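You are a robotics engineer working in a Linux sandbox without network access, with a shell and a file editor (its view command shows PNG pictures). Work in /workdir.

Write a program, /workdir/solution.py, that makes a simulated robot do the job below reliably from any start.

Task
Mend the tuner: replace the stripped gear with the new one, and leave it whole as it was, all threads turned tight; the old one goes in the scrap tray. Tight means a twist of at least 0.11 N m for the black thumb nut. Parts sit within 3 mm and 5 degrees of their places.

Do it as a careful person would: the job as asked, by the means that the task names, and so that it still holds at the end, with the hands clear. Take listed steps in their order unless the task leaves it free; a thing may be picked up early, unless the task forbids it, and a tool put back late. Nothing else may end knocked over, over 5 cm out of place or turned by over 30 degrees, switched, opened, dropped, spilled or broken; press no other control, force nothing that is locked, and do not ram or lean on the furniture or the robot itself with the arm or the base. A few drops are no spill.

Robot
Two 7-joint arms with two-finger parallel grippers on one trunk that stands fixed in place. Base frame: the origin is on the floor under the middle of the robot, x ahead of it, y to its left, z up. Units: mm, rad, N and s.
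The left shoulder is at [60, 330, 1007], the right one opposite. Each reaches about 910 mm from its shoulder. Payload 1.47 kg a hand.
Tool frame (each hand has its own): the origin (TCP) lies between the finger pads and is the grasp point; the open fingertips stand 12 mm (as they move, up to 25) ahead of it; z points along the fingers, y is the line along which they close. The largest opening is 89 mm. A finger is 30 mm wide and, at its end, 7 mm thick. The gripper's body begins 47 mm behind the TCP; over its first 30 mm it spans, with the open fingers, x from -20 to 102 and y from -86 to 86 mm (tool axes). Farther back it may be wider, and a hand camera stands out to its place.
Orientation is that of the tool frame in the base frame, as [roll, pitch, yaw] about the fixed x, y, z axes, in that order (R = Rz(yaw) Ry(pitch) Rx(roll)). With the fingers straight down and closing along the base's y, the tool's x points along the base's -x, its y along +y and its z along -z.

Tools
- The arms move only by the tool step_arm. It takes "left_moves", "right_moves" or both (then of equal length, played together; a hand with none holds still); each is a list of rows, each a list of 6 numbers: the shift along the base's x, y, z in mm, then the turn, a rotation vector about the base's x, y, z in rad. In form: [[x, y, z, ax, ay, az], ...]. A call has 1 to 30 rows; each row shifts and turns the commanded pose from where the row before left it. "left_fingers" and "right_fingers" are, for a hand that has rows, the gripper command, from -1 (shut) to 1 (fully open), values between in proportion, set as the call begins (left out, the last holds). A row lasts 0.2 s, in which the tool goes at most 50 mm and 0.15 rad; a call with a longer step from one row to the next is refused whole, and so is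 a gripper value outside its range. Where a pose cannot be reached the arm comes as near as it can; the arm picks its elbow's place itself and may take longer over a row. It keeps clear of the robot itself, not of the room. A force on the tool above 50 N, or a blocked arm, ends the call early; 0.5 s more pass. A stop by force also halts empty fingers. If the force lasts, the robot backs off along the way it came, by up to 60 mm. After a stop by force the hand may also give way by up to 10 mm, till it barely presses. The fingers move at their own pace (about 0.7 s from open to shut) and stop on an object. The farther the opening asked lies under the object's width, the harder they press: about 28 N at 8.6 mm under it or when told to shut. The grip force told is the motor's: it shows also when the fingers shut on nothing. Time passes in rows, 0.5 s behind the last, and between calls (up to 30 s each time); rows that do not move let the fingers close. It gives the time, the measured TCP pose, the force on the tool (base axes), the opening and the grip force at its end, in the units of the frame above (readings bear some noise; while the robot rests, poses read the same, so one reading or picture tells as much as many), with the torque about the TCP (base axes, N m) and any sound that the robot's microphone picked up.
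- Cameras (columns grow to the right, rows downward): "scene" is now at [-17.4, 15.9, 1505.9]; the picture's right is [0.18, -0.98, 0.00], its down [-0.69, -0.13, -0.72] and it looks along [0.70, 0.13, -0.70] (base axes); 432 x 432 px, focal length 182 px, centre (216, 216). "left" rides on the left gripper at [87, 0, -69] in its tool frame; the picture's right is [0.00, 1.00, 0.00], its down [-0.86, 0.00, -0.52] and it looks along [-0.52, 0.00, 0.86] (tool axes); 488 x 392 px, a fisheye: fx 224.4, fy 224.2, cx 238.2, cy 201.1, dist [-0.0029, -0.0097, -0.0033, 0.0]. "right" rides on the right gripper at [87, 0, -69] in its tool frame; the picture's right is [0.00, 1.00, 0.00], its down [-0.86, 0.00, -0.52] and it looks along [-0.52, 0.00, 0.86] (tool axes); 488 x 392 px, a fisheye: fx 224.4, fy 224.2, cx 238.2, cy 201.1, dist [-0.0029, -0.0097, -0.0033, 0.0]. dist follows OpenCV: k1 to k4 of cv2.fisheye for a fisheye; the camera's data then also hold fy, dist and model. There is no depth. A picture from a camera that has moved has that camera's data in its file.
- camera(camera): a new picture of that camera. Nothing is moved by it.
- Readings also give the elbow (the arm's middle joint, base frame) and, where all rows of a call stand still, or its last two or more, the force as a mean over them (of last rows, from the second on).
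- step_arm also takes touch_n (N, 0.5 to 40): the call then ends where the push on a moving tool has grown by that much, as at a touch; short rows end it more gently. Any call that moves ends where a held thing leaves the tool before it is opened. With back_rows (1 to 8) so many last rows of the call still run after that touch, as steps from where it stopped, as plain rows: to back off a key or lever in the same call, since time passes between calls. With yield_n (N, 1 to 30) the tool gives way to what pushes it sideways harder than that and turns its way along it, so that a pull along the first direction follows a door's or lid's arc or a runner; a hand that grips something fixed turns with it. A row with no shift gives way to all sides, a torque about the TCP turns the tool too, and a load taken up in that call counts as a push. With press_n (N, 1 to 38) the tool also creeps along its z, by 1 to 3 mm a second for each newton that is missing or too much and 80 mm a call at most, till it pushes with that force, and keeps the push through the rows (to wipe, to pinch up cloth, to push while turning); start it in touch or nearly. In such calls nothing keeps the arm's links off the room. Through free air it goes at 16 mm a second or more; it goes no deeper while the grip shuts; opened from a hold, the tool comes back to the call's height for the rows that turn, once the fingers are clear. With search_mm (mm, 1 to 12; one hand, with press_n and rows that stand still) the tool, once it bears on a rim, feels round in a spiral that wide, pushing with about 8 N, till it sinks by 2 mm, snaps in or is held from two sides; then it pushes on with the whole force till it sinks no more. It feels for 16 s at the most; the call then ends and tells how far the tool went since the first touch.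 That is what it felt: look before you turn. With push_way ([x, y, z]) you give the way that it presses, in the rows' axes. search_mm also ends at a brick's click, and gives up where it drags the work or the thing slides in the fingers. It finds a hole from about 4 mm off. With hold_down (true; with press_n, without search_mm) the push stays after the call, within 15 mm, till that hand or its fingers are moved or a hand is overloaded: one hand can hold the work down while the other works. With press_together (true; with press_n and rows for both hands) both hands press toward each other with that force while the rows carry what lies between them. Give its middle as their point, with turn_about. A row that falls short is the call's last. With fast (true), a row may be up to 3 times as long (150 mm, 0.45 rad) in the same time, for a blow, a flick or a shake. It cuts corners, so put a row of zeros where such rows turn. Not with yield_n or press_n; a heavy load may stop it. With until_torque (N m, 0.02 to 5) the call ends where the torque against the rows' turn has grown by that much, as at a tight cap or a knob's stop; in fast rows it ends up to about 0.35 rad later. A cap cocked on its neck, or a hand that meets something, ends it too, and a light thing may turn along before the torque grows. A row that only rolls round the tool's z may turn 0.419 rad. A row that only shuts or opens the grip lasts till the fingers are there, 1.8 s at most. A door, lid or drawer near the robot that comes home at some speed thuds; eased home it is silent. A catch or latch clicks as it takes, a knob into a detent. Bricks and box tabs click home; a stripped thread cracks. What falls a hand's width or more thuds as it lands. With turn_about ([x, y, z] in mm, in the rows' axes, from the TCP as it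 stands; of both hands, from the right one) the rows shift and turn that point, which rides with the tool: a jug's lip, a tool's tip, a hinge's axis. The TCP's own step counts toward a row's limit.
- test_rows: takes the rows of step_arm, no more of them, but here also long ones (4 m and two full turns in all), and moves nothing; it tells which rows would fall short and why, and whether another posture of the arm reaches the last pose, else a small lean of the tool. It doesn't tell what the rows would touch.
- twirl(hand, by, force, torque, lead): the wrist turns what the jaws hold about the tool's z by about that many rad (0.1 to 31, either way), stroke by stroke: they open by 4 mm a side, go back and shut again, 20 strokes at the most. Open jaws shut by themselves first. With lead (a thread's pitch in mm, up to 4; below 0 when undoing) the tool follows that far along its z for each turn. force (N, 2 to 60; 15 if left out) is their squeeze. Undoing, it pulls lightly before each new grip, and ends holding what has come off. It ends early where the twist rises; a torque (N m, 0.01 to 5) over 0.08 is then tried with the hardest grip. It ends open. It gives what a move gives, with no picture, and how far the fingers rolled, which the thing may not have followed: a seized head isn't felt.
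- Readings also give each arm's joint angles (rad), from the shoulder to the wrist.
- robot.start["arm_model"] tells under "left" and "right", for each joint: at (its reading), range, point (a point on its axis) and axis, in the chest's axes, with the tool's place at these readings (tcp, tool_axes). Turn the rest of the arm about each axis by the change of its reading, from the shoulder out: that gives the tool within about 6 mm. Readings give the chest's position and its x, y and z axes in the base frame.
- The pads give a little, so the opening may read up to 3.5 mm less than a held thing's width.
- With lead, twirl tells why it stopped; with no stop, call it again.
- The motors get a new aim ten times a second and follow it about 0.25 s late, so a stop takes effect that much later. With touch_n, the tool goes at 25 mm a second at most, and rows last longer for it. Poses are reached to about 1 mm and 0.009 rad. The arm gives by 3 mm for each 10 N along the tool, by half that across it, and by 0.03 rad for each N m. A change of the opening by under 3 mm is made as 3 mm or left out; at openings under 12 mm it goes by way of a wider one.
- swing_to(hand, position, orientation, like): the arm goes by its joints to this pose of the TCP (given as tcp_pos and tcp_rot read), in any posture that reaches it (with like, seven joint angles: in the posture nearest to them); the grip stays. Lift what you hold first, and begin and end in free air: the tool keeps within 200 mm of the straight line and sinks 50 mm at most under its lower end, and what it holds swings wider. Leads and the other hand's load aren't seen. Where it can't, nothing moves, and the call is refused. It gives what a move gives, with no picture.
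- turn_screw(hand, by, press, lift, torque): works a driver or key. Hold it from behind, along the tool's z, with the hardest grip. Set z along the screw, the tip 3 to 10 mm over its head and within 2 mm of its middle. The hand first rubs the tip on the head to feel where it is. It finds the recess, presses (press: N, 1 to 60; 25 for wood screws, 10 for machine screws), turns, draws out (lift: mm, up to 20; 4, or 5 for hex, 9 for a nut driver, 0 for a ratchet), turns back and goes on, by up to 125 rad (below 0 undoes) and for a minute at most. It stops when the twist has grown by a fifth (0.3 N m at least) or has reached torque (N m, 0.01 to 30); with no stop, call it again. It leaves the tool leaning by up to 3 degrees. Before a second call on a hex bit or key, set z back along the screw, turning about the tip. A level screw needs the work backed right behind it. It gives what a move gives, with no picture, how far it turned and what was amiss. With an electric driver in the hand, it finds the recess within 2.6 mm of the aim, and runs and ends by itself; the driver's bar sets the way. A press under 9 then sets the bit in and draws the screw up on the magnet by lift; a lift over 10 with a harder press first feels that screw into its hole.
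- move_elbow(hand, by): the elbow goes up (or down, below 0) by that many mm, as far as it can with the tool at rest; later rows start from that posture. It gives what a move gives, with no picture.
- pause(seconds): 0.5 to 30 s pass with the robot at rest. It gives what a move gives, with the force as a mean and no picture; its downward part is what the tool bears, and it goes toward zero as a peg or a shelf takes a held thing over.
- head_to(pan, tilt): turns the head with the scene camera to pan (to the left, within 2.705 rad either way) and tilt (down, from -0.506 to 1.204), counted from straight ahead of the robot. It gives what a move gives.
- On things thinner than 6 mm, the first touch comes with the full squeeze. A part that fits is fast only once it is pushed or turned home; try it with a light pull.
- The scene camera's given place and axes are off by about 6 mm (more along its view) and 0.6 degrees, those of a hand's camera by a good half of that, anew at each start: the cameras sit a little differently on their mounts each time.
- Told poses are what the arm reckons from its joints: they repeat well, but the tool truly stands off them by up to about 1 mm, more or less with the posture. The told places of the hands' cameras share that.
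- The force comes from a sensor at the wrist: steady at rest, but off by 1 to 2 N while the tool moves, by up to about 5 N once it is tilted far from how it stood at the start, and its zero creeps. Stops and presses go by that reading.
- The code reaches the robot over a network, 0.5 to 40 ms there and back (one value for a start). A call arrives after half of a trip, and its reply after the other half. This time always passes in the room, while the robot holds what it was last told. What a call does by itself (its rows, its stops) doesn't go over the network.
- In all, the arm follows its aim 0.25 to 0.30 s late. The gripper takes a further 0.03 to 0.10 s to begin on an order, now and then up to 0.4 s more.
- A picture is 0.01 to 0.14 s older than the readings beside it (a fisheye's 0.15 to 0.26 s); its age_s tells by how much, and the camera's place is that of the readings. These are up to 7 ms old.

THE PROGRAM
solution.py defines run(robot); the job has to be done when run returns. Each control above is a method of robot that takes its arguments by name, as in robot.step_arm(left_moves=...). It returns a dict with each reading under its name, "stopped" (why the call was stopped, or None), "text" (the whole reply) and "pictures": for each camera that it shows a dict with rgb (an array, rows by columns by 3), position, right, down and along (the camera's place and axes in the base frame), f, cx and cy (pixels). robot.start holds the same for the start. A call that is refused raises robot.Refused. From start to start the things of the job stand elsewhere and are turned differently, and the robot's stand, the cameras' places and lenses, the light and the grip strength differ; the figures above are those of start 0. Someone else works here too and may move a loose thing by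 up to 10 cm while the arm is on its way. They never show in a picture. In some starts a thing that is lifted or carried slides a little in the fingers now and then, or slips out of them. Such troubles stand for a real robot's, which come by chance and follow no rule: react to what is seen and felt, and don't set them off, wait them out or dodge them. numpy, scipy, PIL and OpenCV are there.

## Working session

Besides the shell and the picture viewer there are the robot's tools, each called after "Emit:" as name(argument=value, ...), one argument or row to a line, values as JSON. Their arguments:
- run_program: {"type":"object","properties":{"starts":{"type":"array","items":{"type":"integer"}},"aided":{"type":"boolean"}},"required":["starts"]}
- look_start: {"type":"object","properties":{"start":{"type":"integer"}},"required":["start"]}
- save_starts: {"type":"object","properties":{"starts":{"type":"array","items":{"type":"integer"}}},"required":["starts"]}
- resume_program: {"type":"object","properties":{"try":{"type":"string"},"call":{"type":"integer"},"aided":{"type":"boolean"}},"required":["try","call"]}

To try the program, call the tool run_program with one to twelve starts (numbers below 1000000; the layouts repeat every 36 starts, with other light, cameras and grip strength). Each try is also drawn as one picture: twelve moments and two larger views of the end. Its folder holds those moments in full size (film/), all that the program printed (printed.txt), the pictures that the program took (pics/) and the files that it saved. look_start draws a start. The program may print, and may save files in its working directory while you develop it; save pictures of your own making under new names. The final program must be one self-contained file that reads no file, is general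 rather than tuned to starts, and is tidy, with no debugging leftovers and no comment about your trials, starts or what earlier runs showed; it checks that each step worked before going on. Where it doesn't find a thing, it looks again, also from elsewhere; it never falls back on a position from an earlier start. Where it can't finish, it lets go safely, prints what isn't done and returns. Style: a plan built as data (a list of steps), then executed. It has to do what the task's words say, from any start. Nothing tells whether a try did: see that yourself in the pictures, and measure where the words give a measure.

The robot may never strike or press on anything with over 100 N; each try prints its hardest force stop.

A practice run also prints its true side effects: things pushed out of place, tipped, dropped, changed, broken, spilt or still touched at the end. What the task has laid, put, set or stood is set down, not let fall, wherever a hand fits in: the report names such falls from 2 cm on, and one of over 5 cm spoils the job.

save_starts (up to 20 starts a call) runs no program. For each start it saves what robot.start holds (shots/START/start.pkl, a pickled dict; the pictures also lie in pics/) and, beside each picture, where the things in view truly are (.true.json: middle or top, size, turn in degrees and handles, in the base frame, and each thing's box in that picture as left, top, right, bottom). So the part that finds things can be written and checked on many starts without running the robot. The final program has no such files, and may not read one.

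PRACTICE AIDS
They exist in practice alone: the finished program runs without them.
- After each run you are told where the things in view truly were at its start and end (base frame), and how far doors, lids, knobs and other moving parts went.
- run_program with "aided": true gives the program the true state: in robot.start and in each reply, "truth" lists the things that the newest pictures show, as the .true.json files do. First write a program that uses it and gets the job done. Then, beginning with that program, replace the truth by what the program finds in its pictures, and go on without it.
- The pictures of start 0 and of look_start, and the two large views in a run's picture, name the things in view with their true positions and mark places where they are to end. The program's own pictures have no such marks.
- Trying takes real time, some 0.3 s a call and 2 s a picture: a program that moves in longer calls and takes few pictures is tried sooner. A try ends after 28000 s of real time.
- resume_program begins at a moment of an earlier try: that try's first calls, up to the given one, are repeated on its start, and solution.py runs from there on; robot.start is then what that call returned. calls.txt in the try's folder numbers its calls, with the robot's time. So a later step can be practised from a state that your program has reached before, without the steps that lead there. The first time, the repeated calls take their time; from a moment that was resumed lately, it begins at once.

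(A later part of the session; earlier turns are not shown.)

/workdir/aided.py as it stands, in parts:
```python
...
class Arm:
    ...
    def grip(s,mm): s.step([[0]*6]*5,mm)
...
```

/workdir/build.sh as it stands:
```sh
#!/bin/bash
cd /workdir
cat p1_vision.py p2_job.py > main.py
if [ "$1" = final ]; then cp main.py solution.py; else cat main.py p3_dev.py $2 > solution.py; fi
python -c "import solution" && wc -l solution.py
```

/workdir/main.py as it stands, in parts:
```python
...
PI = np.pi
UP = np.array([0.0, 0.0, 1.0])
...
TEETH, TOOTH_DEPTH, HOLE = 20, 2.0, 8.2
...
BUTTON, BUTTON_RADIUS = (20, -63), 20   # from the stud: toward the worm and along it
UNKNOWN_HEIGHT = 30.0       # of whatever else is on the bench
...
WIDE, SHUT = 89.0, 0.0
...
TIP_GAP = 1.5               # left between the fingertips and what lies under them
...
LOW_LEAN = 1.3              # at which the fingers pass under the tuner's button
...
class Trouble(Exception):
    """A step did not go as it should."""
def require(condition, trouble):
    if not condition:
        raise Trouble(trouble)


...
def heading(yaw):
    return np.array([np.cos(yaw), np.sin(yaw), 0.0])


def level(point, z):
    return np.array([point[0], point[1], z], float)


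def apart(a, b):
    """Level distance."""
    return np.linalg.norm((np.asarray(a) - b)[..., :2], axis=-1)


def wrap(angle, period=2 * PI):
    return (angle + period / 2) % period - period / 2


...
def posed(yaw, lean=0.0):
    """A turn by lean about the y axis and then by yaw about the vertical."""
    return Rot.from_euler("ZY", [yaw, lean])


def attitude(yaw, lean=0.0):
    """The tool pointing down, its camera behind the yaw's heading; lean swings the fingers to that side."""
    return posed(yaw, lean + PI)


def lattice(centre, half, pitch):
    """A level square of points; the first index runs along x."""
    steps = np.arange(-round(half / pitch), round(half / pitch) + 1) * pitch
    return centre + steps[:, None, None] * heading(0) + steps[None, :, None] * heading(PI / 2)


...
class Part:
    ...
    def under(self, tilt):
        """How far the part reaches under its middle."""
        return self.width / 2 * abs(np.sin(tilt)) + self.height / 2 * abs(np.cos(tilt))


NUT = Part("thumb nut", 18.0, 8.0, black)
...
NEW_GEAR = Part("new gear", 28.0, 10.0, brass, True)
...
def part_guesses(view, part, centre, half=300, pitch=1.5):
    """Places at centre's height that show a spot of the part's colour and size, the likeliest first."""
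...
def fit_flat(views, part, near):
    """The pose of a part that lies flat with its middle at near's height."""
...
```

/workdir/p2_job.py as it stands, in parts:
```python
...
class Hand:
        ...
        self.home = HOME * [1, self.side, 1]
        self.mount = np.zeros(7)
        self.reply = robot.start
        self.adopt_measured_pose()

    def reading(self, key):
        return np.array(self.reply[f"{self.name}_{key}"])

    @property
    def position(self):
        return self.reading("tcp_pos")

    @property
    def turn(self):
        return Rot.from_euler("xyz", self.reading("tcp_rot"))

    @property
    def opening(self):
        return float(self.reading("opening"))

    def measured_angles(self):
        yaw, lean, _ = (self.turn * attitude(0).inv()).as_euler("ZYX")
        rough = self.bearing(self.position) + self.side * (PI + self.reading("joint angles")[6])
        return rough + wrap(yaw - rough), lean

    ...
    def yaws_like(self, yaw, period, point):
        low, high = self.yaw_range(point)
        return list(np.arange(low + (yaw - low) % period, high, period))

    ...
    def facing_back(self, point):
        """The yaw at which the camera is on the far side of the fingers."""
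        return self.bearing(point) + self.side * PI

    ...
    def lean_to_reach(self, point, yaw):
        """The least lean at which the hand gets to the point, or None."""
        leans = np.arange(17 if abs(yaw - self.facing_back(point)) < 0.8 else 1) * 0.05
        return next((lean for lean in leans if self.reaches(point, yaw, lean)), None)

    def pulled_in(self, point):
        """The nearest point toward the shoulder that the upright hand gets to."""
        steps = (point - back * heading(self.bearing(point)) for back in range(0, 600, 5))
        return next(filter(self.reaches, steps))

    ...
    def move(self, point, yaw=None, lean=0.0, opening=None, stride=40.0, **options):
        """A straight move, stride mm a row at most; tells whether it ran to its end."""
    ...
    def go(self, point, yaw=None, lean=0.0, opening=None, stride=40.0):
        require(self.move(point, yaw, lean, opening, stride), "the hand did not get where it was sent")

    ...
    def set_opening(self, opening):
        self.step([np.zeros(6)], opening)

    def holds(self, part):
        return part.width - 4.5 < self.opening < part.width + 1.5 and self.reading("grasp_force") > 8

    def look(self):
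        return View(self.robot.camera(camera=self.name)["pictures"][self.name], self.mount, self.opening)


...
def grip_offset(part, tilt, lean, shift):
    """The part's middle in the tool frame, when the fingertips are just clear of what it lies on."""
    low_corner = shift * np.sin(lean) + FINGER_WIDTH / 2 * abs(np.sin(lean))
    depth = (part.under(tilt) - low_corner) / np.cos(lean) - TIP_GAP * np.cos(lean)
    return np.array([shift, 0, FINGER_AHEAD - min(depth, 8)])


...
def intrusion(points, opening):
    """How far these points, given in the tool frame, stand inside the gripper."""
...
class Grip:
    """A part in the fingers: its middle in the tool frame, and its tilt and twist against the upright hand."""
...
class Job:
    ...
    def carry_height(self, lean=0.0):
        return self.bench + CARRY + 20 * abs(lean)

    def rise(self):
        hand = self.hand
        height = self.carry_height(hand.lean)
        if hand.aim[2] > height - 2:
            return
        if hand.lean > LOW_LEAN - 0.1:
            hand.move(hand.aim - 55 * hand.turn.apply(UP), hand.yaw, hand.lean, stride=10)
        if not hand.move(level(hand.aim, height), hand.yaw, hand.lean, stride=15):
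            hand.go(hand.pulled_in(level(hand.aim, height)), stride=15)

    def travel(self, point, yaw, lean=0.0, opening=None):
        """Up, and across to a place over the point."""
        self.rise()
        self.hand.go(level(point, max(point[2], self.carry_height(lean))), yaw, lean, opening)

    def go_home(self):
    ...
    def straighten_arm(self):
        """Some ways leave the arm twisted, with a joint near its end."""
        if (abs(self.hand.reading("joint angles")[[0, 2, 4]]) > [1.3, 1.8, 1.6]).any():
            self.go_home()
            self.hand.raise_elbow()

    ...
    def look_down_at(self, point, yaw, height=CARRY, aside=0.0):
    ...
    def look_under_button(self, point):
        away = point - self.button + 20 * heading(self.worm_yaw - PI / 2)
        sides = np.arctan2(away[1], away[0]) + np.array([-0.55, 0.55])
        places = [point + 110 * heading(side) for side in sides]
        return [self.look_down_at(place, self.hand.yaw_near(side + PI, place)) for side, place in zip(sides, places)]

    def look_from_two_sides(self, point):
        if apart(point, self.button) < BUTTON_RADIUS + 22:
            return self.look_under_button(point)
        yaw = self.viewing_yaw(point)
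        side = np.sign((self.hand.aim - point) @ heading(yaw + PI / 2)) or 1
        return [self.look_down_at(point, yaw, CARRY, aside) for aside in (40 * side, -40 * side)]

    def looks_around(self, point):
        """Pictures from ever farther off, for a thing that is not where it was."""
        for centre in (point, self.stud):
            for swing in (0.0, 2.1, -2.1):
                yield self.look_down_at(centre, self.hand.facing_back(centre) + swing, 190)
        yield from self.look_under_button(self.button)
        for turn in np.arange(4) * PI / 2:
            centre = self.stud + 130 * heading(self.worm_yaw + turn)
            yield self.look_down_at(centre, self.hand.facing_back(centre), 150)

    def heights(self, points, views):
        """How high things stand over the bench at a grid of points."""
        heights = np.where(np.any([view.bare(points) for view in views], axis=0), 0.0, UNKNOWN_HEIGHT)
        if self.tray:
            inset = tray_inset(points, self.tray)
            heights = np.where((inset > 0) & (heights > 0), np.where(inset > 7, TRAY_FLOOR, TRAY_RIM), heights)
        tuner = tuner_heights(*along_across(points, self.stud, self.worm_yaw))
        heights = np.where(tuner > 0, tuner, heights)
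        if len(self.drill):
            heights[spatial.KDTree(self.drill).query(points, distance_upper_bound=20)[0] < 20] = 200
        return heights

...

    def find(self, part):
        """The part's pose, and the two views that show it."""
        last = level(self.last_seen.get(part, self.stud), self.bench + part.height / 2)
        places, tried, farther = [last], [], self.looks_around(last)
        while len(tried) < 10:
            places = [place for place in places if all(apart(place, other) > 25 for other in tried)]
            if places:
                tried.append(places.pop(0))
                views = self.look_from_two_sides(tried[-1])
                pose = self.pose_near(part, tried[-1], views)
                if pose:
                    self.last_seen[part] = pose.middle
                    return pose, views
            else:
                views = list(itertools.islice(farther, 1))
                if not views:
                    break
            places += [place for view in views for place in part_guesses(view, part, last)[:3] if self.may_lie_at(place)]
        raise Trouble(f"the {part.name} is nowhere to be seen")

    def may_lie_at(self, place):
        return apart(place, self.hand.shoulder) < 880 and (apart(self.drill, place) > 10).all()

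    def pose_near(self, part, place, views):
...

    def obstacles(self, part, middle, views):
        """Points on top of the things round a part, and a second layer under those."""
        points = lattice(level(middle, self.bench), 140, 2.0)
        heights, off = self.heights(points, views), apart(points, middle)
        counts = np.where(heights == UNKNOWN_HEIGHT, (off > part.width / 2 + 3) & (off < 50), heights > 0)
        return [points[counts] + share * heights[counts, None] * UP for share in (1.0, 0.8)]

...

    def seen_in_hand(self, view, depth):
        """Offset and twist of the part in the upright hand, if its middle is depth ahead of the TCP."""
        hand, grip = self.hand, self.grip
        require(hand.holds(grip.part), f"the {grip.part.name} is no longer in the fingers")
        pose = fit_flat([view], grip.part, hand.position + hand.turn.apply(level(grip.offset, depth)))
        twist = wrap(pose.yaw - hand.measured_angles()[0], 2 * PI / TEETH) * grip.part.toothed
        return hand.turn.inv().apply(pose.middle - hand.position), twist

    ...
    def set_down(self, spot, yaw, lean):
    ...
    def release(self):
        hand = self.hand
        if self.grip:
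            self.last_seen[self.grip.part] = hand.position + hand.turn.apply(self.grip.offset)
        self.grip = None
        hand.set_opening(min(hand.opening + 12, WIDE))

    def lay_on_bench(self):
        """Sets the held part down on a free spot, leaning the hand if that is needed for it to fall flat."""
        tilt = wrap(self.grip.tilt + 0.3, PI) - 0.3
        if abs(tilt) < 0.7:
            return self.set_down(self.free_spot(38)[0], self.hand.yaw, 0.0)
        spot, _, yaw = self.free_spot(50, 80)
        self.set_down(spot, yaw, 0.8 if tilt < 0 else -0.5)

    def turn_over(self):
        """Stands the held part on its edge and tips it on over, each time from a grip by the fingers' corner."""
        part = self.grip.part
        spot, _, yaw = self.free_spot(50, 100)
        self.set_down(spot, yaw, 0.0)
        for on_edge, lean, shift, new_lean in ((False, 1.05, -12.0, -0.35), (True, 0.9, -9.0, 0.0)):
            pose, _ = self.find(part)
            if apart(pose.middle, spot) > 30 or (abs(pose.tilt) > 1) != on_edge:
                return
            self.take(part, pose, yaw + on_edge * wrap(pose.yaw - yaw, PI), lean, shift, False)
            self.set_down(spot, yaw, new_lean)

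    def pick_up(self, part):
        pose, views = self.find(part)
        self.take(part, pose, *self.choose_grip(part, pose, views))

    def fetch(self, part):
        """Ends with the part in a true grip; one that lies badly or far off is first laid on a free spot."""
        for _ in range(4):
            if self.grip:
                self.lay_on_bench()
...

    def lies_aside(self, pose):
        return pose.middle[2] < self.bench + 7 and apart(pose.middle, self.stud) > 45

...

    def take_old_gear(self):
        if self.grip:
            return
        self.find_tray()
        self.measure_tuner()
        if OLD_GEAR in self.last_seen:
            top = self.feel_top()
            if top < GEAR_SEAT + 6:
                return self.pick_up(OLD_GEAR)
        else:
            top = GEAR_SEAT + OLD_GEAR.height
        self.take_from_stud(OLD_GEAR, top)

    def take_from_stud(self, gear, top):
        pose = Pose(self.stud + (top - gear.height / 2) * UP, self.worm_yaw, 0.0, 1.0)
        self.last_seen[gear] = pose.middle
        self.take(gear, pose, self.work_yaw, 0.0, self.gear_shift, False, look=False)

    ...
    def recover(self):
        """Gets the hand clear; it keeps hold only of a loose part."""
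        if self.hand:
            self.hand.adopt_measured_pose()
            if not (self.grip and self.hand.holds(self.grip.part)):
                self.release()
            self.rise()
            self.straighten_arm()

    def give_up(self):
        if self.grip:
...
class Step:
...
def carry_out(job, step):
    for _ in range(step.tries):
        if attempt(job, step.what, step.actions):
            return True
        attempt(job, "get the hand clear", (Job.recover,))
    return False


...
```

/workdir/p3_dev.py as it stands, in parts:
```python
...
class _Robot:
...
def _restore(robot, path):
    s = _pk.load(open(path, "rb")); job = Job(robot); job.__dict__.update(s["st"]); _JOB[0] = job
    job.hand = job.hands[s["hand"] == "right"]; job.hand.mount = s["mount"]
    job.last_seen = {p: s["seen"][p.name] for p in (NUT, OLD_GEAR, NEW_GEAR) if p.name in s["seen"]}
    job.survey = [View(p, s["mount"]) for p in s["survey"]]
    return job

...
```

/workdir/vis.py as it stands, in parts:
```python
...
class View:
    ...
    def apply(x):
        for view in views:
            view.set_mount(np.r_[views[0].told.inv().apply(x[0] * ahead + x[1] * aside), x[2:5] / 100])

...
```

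```bash
cd /workdir && python - <<'E'
def sub(s, a, b):
    assert s.count(a) == 1, (s.count(a), a)
    return s.replace(a, b)
s = open('p2_job.py').read()
s = sub(s, s[s.index('    def obstacles('):s.index('    def seen_in_hand(')],
'''    def failures(self, middle, yaw):
        """How often a grip like this one has failed."""
        return sum(apart(place, middle) < 5 and abs(wrap(yaw - other, PI)) < 0.4 for place, other in self.failed_grips)

    def obstacles(self, part, middle, views):
        """Points on top of the things round a part."""
        points = lattice(level(middle, self.bench), 140, 2.0)
        heights, off = self.heights(points, views), apart(points, middle)
        counts = np.where(heights == UNKNOWN_HEIGHT, (off > part.width / 2 + 3) & (off < 50), heights > 0)
        return points[counts] + heights[counts, None] * UP

    def choose_grip(self, part, pose, views):
        """Yaw, lean and shift along the tool's x of the grip that best clears all else, and if it is a true one."""
        hand = self.hand
        obstacles = self.obstacles(part, pose.middle, views) - pose.middle
        true_shift = self.gear_shift if part.toothed else 0.0
        grips = []
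        for yaw in hand.yaws_like(pose.yaw, PI if pose.tilt else 2 * PI / TEETH, pose.middle):
            lean = hand.lean_to_reach(level(pose.middle, self.carry_height(0.3)), yaw)
            if lean is None:
                continue
            for shift in [-9.0] if lean else [true_shift, 9.0, -9.0]:
                square = not part.toothed or abs(wrap(yaw - pose.yaw, PI / 2)) < 0.01
                true = square and shift == true_shift and not lean and not pose.tilt
                points = attitude(yaw, lean).inv().apply(obstacles) + grip_offset(part, pose.tilt, lean, shift)
                clash = np.sqrt(np.minimum(intrusion(points, part.width + 14), 10).sum() / 20)
                cost = clash + 3 * (not true) + 4 * self.failures(pose.middle, yaw) + 10 * lean
                grips.append((cost + 0.2 * abs(yaw - self.work_yaw), yaw, lean, shift, true))
        require(grips, f"the {part.name} is out of reach")
        return min(grips)[1:]

    def close_on(self, part, pose, yaw, lean, shift, look=True):
        """Comes at the part along the fingers and grips it."""
        hand = self.hand
        turn, offset = attitude(yaw, lean), grip_offset(part, pose.tilt, lean, shift)
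        place, back = pose.middle - turn.apply(offset), -turn.apply(UP)
        before = place + (part.under(pose.tilt) + 18 + 25 * lean) * back
        self.failed_grips.append((pose.middle, yaw))
        self.travel(before, yaw, lean, part.width + 14)
        require(hand.move(before, yaw, lean, stride=5, touch_n=8), "the fingers met something on their way down")
        if look and not pose.tilt:
            again = fit_flat([hand.look()], part, pose.middle)
            require(again.fit > 0.35 and apart(again.middle, pose.middle) < 4, f"the {part.name} has moved")
            place = again.middle - turn.apply(offset)
        hand.move(place, yaw, lean, stride=5, touch_n=4)
        require((hand.position - place) @ back < 2.5 + 2 * lean, f"the fingers met something beside the {part.name}")
        hand.set_opening(SHUT)
        require(hand.holds(part), f"the fingers missed the {part.name}")
        self.failed_grips.pop()
        self.grip = Grip(part, offset, pose.tilt * np.cos(pose.yaw - yaw) - lean)

    def take(self, part, pose, yaw, lean, shift, true=False, look=True):
        hand = self.hand
        self.close_on(part, pose, yaw, lean, shift, look)
        if true:
            depth = hand.turn.inv().apply(pose.middle - hand.position)[2]
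            self.grip.offset, self.grip.twist = self.seen_in_hand(hand.look(), depth)
            self.grip.true = True
        self.rise()

    def under_button(self, part, middle, margin):
        return apart(middle, self.button) < BUTTON_RADIUS + part.width / 2 + margin and middle[2] < self.bench + 20

    def draw_out(self, part, pose):
        """Draws a part out from under the button, with the hand nearly level and aslant of the arm."""
        hand = self.hand
        yaws = hand.facing_back(pose.middle) + np.outer([-1, 1], np.linspace(0.55, 1.45, 7)).ravel()
        yaw = min(yaws, key=lambda yaw: abs(wrap(yaw - self.worm_yaw + PI / 2)) + self.failures(pose.middle, yaw))
        self.close_on(part, pose, yaw, LOW_LEAN, -12.0)
        ways = (far * heading(yaw) for far in itertools.count(0, 2))
        way = next(way for way in ways if not self.under_button(part, pose.middle + way, 12))
        hand.go(hand.aim + way + TIP_GAP * UP, yaw, LOW_LEAN, stride=6)
        self.release()
        self.straighten_arm()

''')
s = sub(s, "wrap(pose.yaw - yaw, PI), lean, shift, False)", "wrap(pose.yaw - yaw, PI), lean, shift)")
s = sub(s, "self.gear_shift, False, look=False)", "self.gear_shift, look=False)")
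s = sub(s, '''        pose, views = self.find(part)
        self.take(part, pose, *self.choose_grip(part, pose, views))

    def fetch''', '''        pose, views = self.find(part)
        if self.under_button(part, pose.middle, 1):
            self.draw_out(part, pose)
            pose, views = self.find(part)
        self.take(part, pose, *self.choose_grip(part, pose, views))

    def fetch''')
s = sub(s, s[s.index('    def lies_aside('):s.index('    def take_old_gear(')],
'''    def nut_lies_aside(self):
        middle = self.find(NUT)[0].middle
        return middle[2] < self.bench + 7 and apart(middle, self.stud) > 45

    def park_nut(self):
        if not self.grip:
            if self.nut_lies_aside():
                return
            self.pick_up(NUT)
        self.lay_on_bench()

    def check_nut_parked(self):
        require(self.nut_lies_aside(), "the nut does not lie on the bench")

''')
s = sub(s, '''    def rise(self):
        hand = self.hand
        height = self.carry_height(hand.lean)
        if hand.aim[2] > height - 2:
            return
        if hand.lean > LOW_LEAN - 0.1:
            hand.move(hand.aim - 55 * hand.turn.apply(UP), hand.yaw, hand.lean, stride=10)
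''', '''    def rise(self, more=0.0):
        """Goes up to the carrying height; a level hand first backs out."""
        hand = self.hand
        height = self.carry_height(hand.lean) + more
        if hand.aim[2] > height - 2:
            return
        if hand.lies_level:
            hand.move(hand.aim - 55 * hand.turn.apply(UP), hand.yaw, hand.lean, stride=10)
''')
s = sub(s, '''        self.rise()
        hand.move(hand.pulled_in(level(hand.aim, self.bench + 160)))
''', '''        self.rise(60 * hand.lies_level)
        hand.move(hand.pulled_in(level(hand.aim, self.bench + 170)))
''')
s = sub(s, '''        if (abs(self.hand.reading("joint angles")[[0, 2, 4]]) > [1.3, 1.8, 1.6]).any():
''', '''        if self.hand.lies_level or (abs(self.hand.reading("joint angles")[[0, 2, 4]]) > [1.3, 1.8, 1.6]).any():
''')
s = sub(s, '''    def measured_angles(self):''', '''    @property
    def lies_level(self):
        return self.lean > LOW_LEAN - 0.1

    def measured_angles(self):''')
s = sub(s, '''            self.rise()
            self.straighten_arm()
''', '''            self.straighten_arm()
            self.rise()
''')
open('p2_job.py', 'w').write(s)
E
cat > x4.py <<'E'

def run(robot):
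    r = _Robot(robot); import glob
    job = _restore(r, sorted(glob.glob("/workdir/runs/030_start18/state*.pk"))[1])
    job.last_seen[NUT] = np.array([605.6, 108.2, 864.0]); job.last_seen[NEW_GEAR] = np.array([570., -45, 865])
    def put_under(part, a, b, lean=LOW_LEAN):
        def f(j):
            h = j.hand
            j.fetch(part); spot = j.button + 50 * heading(2.1); j.set_down(spot, h.yaw, 0.0)
            pose, _ = j.find(part); j.close_on(part, pose, 2.1, LOW_LEAN, -12.0)
            h.go(h.aim + level(j.button + posed(j.worm_yaw).apply([a, b, 0]) - pose.middle, 1.5), 2.1, LOW_LEAN, stride=6); j.release(); j.straighten_arm()
            j.last_seen[part] = j.stud + 90 * heading(j.worm_yaw)
        return f
    get = lambda part: Step("fetch " + part.name, (Job.straighten_arm, lambda j: j.fetch(part), Job.lay_on_bench), 4)
    for step in [get(NUT), Step("SAB", (put_under(NEW_GEAR, 0, 2),), 2), get(NEW_GEAR), Step("SAB", (put_under(NUT, -8, 8),), 2), get(NUT), Step("SAB", (put_under(NUT, 22, -5),), 2), get(NUT)]:
        if not carry_out(job, step): print("failed", step.what); break
E
./build.sh dev x4.py
```

```text
1635 solution.py
```

Emit:
resume_program(
  try="030_start18",
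  call=239,
  aided=true,
)

```text
start 18: the program ran to its end; ended at 1016 s after 299 calls; force stops 0; side effects: none; picture: runs/035_start18/film.png
truly, at the start (base frame, mm): new gear middle [645.0, -73.0, 865.0], turned 28.0 degrees; black thumb nut middle [636.0, 28.0, 914.0], turned -135.0 degrees; stripped gear middle [636.0, 28.0, 905.0], turned -135.0 degrees; scrap tray inside top [719.0, 139.0, 864.0], turned -138.0 degrees; open gear tuner middle [612.0, 40.0, 893.0], turned -135.0 degrees; maple chip middle [601.0, -262.0, 864.0], turned -158.0 degrees; drill feed lever middle [740.0, -303.0, 1306.0], turned to -0.0 degrees (shut 0.0, open 100.0)
truly, at the end (base frame, mm): new gear middle [570.0, -42.0, 865.0], turned -141.0 degrees; black thumb nut middle [607.0, 118.0, 864.0], turned -17.0 degrees; stripped gear middle [719.0, 138.0, 869.0], turned 164.0 degrees; scrap tray inside top [719.0, 139.0, 864.0], turned -138.0 degrees; open gear tuner middle [612.0, 39.0, 893.0], turned -134.0 degrees; scrap tray middle [719.0, 139.0, 871.0], turned -138.0 degrees; walnut chip middle [778.0, -49.0, 865.0], turned -146.0 degrees; maple chip middle [838.0, 25.0, 865.0], turned -116.0 degrees; maple heel block middle [849.0, -28.0, 875.0], turned -135.0 degrees; mahogany brace middle [928.0, 13.0, 869.0], turned -135.0 degrees; walnut heel block middle [880.0, -102.0, 875.0], turned -135.0 degrees; maple brace middle [963.0, 55.0, 869.0], turned -135.0 degrees; maple chip middle [601.0, -262.0, 864.0], turned -158.0 degrees; drill chuck middle [792.0, -240.0, 1137.0], turned to 0.0 degrees (shut 0.0, open 360.0)
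truly, parts that move: drill feed lever turns from 0 (shut) to 100 (open) degrees: -0 at the start, -0 to -0 on the way, -0 at the end; drill chuck turns from 0 (shut) to 360 (open) degrees: 0 at the start, 0 to 0 on the way, 0 at the end; drill switch turns from -12 (shut) to 12 (open) degrees: -12 at the start, -12 to -12 on the way, -12 at the end; beige wood slides from 0 (shut) to 15 (open) mm: 0 at the start, 0 to 0 on the way, 0 at the end; beige wood slides from 0 (shut) to 4 (open) mm: 0 at the start, 0 to 0 on the way, 0 at the end; drill quill slides from 0 (shut) to 60 (open) mm: -0 at the start, -0 to -0 on the way, -0 at the end
fetch thumb nut: the thumb nut has moved
```

```bash
cd /workdir && python dig.py runs/035_start18 "==== fetch" | grep -v "fit_flat\|seen_in\| take tcp" | cut -c1-200
```

```text
 0.0 #0 ==== fetch thumb nut
 392.1 #2 v1 look_down_at tcp [548.8 57.6 950.2] yaw 4.4 open 88.7 q [ 0.5 -0.0 0.0] {new: ([570, -45, 865], -145, 180), nut: ([571, 56, 864], -15, 0), old: ([719, 138, 869], 164, 0), tray: ([719, 139
 405.5 find_part (v3, v4) thumb nut -> [569.7 55.48 864.2 ] yaw -2.4 fit 0.90]
 440.1 #23 v6 look_down_at tcp [541.4 135. 949.4] yaw 4.8 open 88.7 q [-0.0 0.4 -0.1 ] {nut: ([551, 90, 864], -15, 0)}
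 449.3 find_part (v6, v7) thumb nut -> [549.76 89.51 864.2 ] yaw 0.2 fit 0.88]
 449.3 choose_grip thumb nut [549.76 89.51 864.2 ] yaw 0.2 fit 0.88] (v6, v7) -> (2.52, 0.00, 0.00, True)
 457.1 TROUBLE the thumb nut has moved @ <lambda>/fetch/pick_up/take/close_on
 459.8 #31 ==== fetch thumb nut
 473.7 find_part (v9, v10) thumb nut -> [549.98 89.36 864.2 ] yaw -3.0 fit 0.88]
 473.7 choose_grip thumb nut [549.98 89.36 864.2 ] yaw -3.0 fit 0.88] (v9, v10) -> (4.97, 0.00, 0.00, True)
 499.2 #48 STOP the force on the tool ([605.4, 109.0, 885.9], [1.1, -0.1, 1.2], [0.02, 0.16, 0.0])
 502.1 #50 ==== SAB
 504.5 #52 v13 look_down_at tcp [502.3 -80.1 949.9] yaw 4.1 open 88.7 q [ 0.4 0.4 -0.2] {nut: ([606, 109, 864], -15, 0)}
 505.9 find_part (v13, v14) new gear -> [568.91 -45.39 865.2 ] yaw 39.0 fit 0.66]
 505.9 choose_grip new gear [568.91 -45.39 865.2 ] yaw 39.0 fit 0.66] (v13, v14) -> (3.82, 0.00, -4.50, True)
 526.0 #65 STOP the force on the tool ([555.7, 103.5, 885.4], [0.6, 0.5, 0.9], [-0.07, 0.09, -0.01])
 531.3 #69 v17 look_down_at tcp [584.7 32.1 949.6] yaw 4.6 open 88.7 q [ 0.2 0.3 -0.1] {new: ([553, 101, 865], -145, 180), tuner: ([612, 39, 893], -134, 0)}
 532.7 find_part (v17, v18) new gear -> [552.09 100.92 865.2 ] yaw 39.8 fit 0.68]
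 571.0 #84 ==== fetch new gear
 573.5 #86 v20 look_down_at tcp [503.1 -3.1 949.4] yaw 3.2 open 88.7 q [ 0.2 0.4 -0.1] {new: ([577, 56, 865], -143, 180)}
 588.1 find_part (v22, v23) new gear -> [576.65 55.96 865.2 ] yaw 37.7 fit 0.65]
 624.4 #107 v25 look_down_at tcp [504.1 36. 949.4] yaw 4.6 open 88.7 q [ 0.0 0.5 -0.1] {new: ([553, 97, 865], -140, 180)}
 626.0 find_part (v25, v26) new gear -> [553.12 95.51 865.2 ] yaw 43.3 fit 0.68]
 626.0 choose_grip new gear [553.12 95.51 865.2 ] yaw 43.3 fit 0.68] (v25, v26) -> (2.33, 0.00, -4.50, True)
 649.4 #120 STOP the force on the tool ([572.0, -44.7, 885.4], [0.5, -0.2, 0.8], [0.04, 0.1, -0.01])
 652.3 #122 ==== SAB
 656.6 #124 v29 look_down_at tcp [624.7 35.2 950.3] yaw 4.4 open 88.7 q [ 0.2 0.4 -0.2] {new: ([570, -42, 865], -141, 180)}
 658.0 find_part (v29, v30) thumb nut -> [605.65 107.82 864.2 ] yaw -2.4 fit 0.89]
 658.0 choose_grip thumb nut [605.65 107.82 864.2 ] yaw -2.4 fit 0.89] (v29, v30) -> (4.04, 0.00, 0.00, True)
 675.6 #137 STOP the force on the tool ([552.2, 100.3, 885.7], [0.3, 0.4, 1.4], [-0.05, 0.1, -0.01])
 680.9 #141 v33 look_down_at tcp [599.6 40.6 949.8] yaw 4.8 open 88.3 q [ 0.2 0.3 -0.2 ] {nut: ([552, 101, 864], -16, 0)}
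 682.3 find_part (v33, v34) thumb nut -> [551.57 100.54 864.2 ] yaw -0.8 fit 0.88]
 682.3 find_part (v33, v34) thumb nut -> [519.45 120.13 902.38] yaw -119.2 tilt -0.22 fit 0.31]
 682.3 find_part (v34, v33) thumb nut -> [509.44 99.42 864.2 ] yaw 4.8 fit 0.25]
 682.3 find_part (v34, v33) thumb nut -> [552.64 141.08 860.89] yaw 0.8 fit 0.19]
 720.8 #156 ==== fetch thumb nut
 723.3 #158 v36 look_down_at tcp [503. -3.3 950.2] yaw 3.2 open 88.3 q [ 0.2 0.4 -0.1] {nut: ([588, 58, 864], -15, 0)}
 727.9 find_part (v38, v39) thumb nut -> [622.13 14.82 905.04] yaw 45.6 tilt -1.36 fit 0.51]
 727.9 find_part (v39, v38) thumb nut -> [624.65 12.51 905.43] yaw 226.7 tilt 1.36 fit 0.50]
 734.1 find_part (v40, v41) thumb nut -> [508.08 97.78 857.76] yaw 16.3 fit 0.24]
 734.1 find_part (v40, v41) thumb nut -> [533.01 146.23 895.77] yaw -2.6 fit 0.17]
 744.1 find_part (v42, v43) thumb nut -> [ 469.53 -200.88 855.68] yaw 8.9 fit 0.26]
 744.1 find_part (v42, v43) thumb nut -> [ 500.45 -230.28 855.95] yaw 0.3 fit 0.19]
 744.1 find_part (v43, v42) thumb nut -> [ 448.11 -192.66 896.05] yaw 7.0 fit 0.28]
 744.1 find_part (v43, v42) thumb nut -> [ 505.58 -236.27 857.47] yaw 3.0 fit 0.22]
 752.1 find_part (v44, v45) thumb nut -> [ 520.4 -252.04 858.77] yaw 4.2 fit 0.30]
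 752.1 find_part (v44, v45) thumb nut -> [ 552.7 -292.18 910.4 ] yaw 44.1 tilt 1.29 fit 0.32]
 752.1 find_part (v44, v45) thumb nut -> [ 541.93 -322.86 905.43] yaw 294.2 tilt 0.28 fit 0.17]
 752.1 find_part (v45, v44) thumb nut -> [ 553.66 -294.22 913.6 ] yaw 45.8 tilt 1.29 fit 0.31]
 752.1 find_part (v45, v44) thumb nut -> [ 576.9 -308.8 856.86] yaw 0.3 fit 0.20]
 759.6 find_part (v46, v47) thumb nut -> [ 580.61 -312.27 858.62] yaw 4.1 fit 0.24]
 759.6 find_part (v46, v47) thumb nut -> [ 560.78 -298.86 938.92] yaw 204.6 tilt -0.60 fit 0.23]
 759.6 find_part (v47, v46) thumb nut -> [ 558.06 -328.51 860.77] yaw -5.6 fit 0.16]
 759.6 find_part (v47, v46) thumb nut -> [ 552.22 -324.33 910.56] yaw 46.6 tilt 1.36 fit 0.22]
 769.3 find_part (v48, v49) thumb nut -> [622.85 14.66 904.25] yaw 44.8 tilt -1.53 fit 0.52]
 769.3 find_part (v48, v49) thumb nut -> [603.38 42.31 897.49] yaw 8.6 fit 0.38]
 769.3 find_part (v49, v48) thumb nut -> [622.9 14.64 903.79] yaw 222.6 tilt 1.52 fit 0.53]
 778.4 find_part (v50, v51) thumb nut -> [ 700.15 -235.65 897.79] yaw -4.4 fit 0.27]
 778.4 find_part (v50, v51) thumb nut -> [ 680.47 -260.31 880.45] yaw 3.8 fit 0.31]
 778.4 find_part (v51, v50) thumb nut -> [ 665.6 -236.41 859.73] yaw -0.7 fit 0.43]
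 778.4 find_part (v51, v50) thumb nut -> [ 687.86 -249.1 896.28] yaw 5.3 fit 0.25]
 785.2 find_part (v52, v53) thumb nut -> [ 666.13 -236.12 864.2 ] yaw 1.4 fit 0.36]
 792.9 find_part (v54, v55) thumb nut -> [586.96 57.38 864.2 ] yaw -0.3 fit 0.70]
 792.9 find_part (v54, v55) thumb nut -> [565.47 44.44 895.3 ] yaw 7.5 fit 0.37]
 837.3 #211 v57 look_down_at tcp [514.9 36.6 950.7] yaw 4.6 open 88.7 q [ 0.1 0.5 -0.1] {nut: ([563, 97, 864], -15, 0)}
 838.9 find_part (v57, v58) thumb nut -> [518.41 105.97 864.2 ] yaw -0.1 fit 0.30]
 838.9 find_part (v57, v58) thumb nut -> [540.08 128.11 864.2 ] yaw -0.5 fit 0.24]
 838.9 find_part (v57, v58) thumb nut -> [562.26 96.27 864.2 ] yaw 1.3 fit 0.88]
 838.9 choose_grip thumb nut [562.26 96.27 864.2 ] yaw 1.3 fit 0.88] (v57, v58) -> (5.05, 0.00, 0.00, True)
 858.8 #224 STOP the force on the tool ([605.6, 109.0, 886.4], [0.1, 0.3, 0.7], [-0.05, 0.03, -0.02])
 861.8 #226 ==== SAB
 863.5 #228 v61 look_down_at tcp [641.6 42. 950.1] yaw 4.6 open 88.3 q [ 0.2 0.4 -0.2] {nut: ([606, 109, 864], -15, 0)}
 865.1 find_part (v61, v62) thumb nut -> [605.41 108.68 864.2 ] yaw -0.8 fit 0.89]
 865.1 choose_grip thumb nut [605.41 108.68 864.2 ] yaw -0.8 fit 0.89] (v61, v62) -> (3.76, 0.00, 0.00, True)
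 883.1 #241 STOP the force on the tool ([551.4, 100.5, 885.4], [0.4, 0.5, 0.4], [-0.11, 0.04, -0.03])
 888.9 #245 v65 look_down_at tcp [520. 30.2 950.5] yaw 4.8 open 88.7 q [ 0.1 0.5 -0.1] {nut: ([552, 102, 864], -15, 0)}
 890.5 find_part (v65, v66) thumb nut -> [514.76 113.56 911.31] yaw 315.6 tilt 1.15 fit 0.32]
 890.5 find_part (v65, v66) thumb nut -> [551.48 100.83 864.2 ] yaw 0.4 fit 0.87]
 890.5 find_part (v65, v66) thumb nut -> [544.23 132.96 864.2 ] yaw 0.3 fit 0.21]
 890.5 find_part (v66, v65) thumb nut -> [538.49 140.71 908.58] yaw 47.1 tilt -1.16 fit 0.30]
 890.5 find_part (v66, v65) thumb nut -> [520.29 109.65 864.2 ] yaw 3.8 fit 0.24]
 929.9 #260 ==== fetch thumb nut
 932.5 #262 v68 look_down_at tcp [503.6 -2.7 950.9] yaw 3.2 open 88.7 q [ 0.2 0.4 -0.1] {nut: ([557, 46, 864], -15, 0)}
 947.5 find_part (v70, v71) thumb nut -> [555.82 46. 864.2 ] yaw -4.3 fit 0.90]
 982.2 #283 v73 look_down_at tcp [518.1 114. 950.1] yaw 5.1 open 88.7 q [-0.0 0.5 -0.1 ] {nut: ([540, 76, 864], -16, 0)}
 991.8 find_part (v73, v74) thumb nut -> [538.56 75.36 864.2 ] yaw 0.1 fit 0.88]
 991.8 choose_grip thumb nut [538.56 75.36 864.2 ] yaw 0.1 fit 0.88] (v73, v74) -> (2.52, 0.00, 0.00, True)
1013.3 #297 STOP the force on the tool ([606.4, 117.6, 885.9], [0.6, 0.5, 0.3], [-0.11, 0.03, -0.02])
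```

```bash
cd /workdir && python - <<'E'
def sub(s, a, b):
    assert s.count(a) == 1, (s.count(a), a)
    return s.replace(a, b)
s = open('p2_job.py').read()
s = sub(s, s[s.index('    def looks_around('):s.index('    def heights(')],
'''    def looks_around(self, point):
        """Pictures from many sides, for a thing that is not where it was."""
        for centre in (point, self.stud):
            for swing in (0.0, 2.1, -2.1):
                yield self.look_down_at(centre, self.hand.facing_back(centre) + swing, 190)
            yield from self.look_under_button(self.button)
        for turn in np.arange(4) * PI / 2:
            centre = self.stud + 130 * heading(self.worm_yaw + turn)
            yield self.look_down_at(centre, self.hand.facing_back(centre), 150)

''')
s = sub(s, s[s.index('    def find(self, part):'):s.index('    def may_lie_at(')],
'''    def find(self, part):
        """The part's pose, and the two views that show it. The search widens from where it was last seen."""
        last = level(self.last_seen.get(part, self.stud), self.bench + part.height / 2)
        places, tried, farther, radius = [last], [], self.looks_around(last), 130
        while len(tried) < 14:
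            near = [place for place in places if apart(place, last) < radius and all(apart(place, old) > 25 for old in tried)]
            if near:
                tried.append(near[0])
                views = self.look_from_two_sides(near[0])
                pose = self.pose_near(part, near[0], views)
                if pose:
                    self.last_seen[part] = pose.middle
                    return pose, views
            else:
                views, radius = list(itertools.islice(farther, 1)), radius + 15
                if not views:
                    break
            places += [place for view in views for place in part_guesses(view, part, last)[:3] if self.may_lie_at(place)]
        raise Trouble(f"the {part.name} is nowhere to be seen")

''')
open('p2_job.py', 'w').write(s)
E
./build.sh dev
```

```text
1619 solution.py
```

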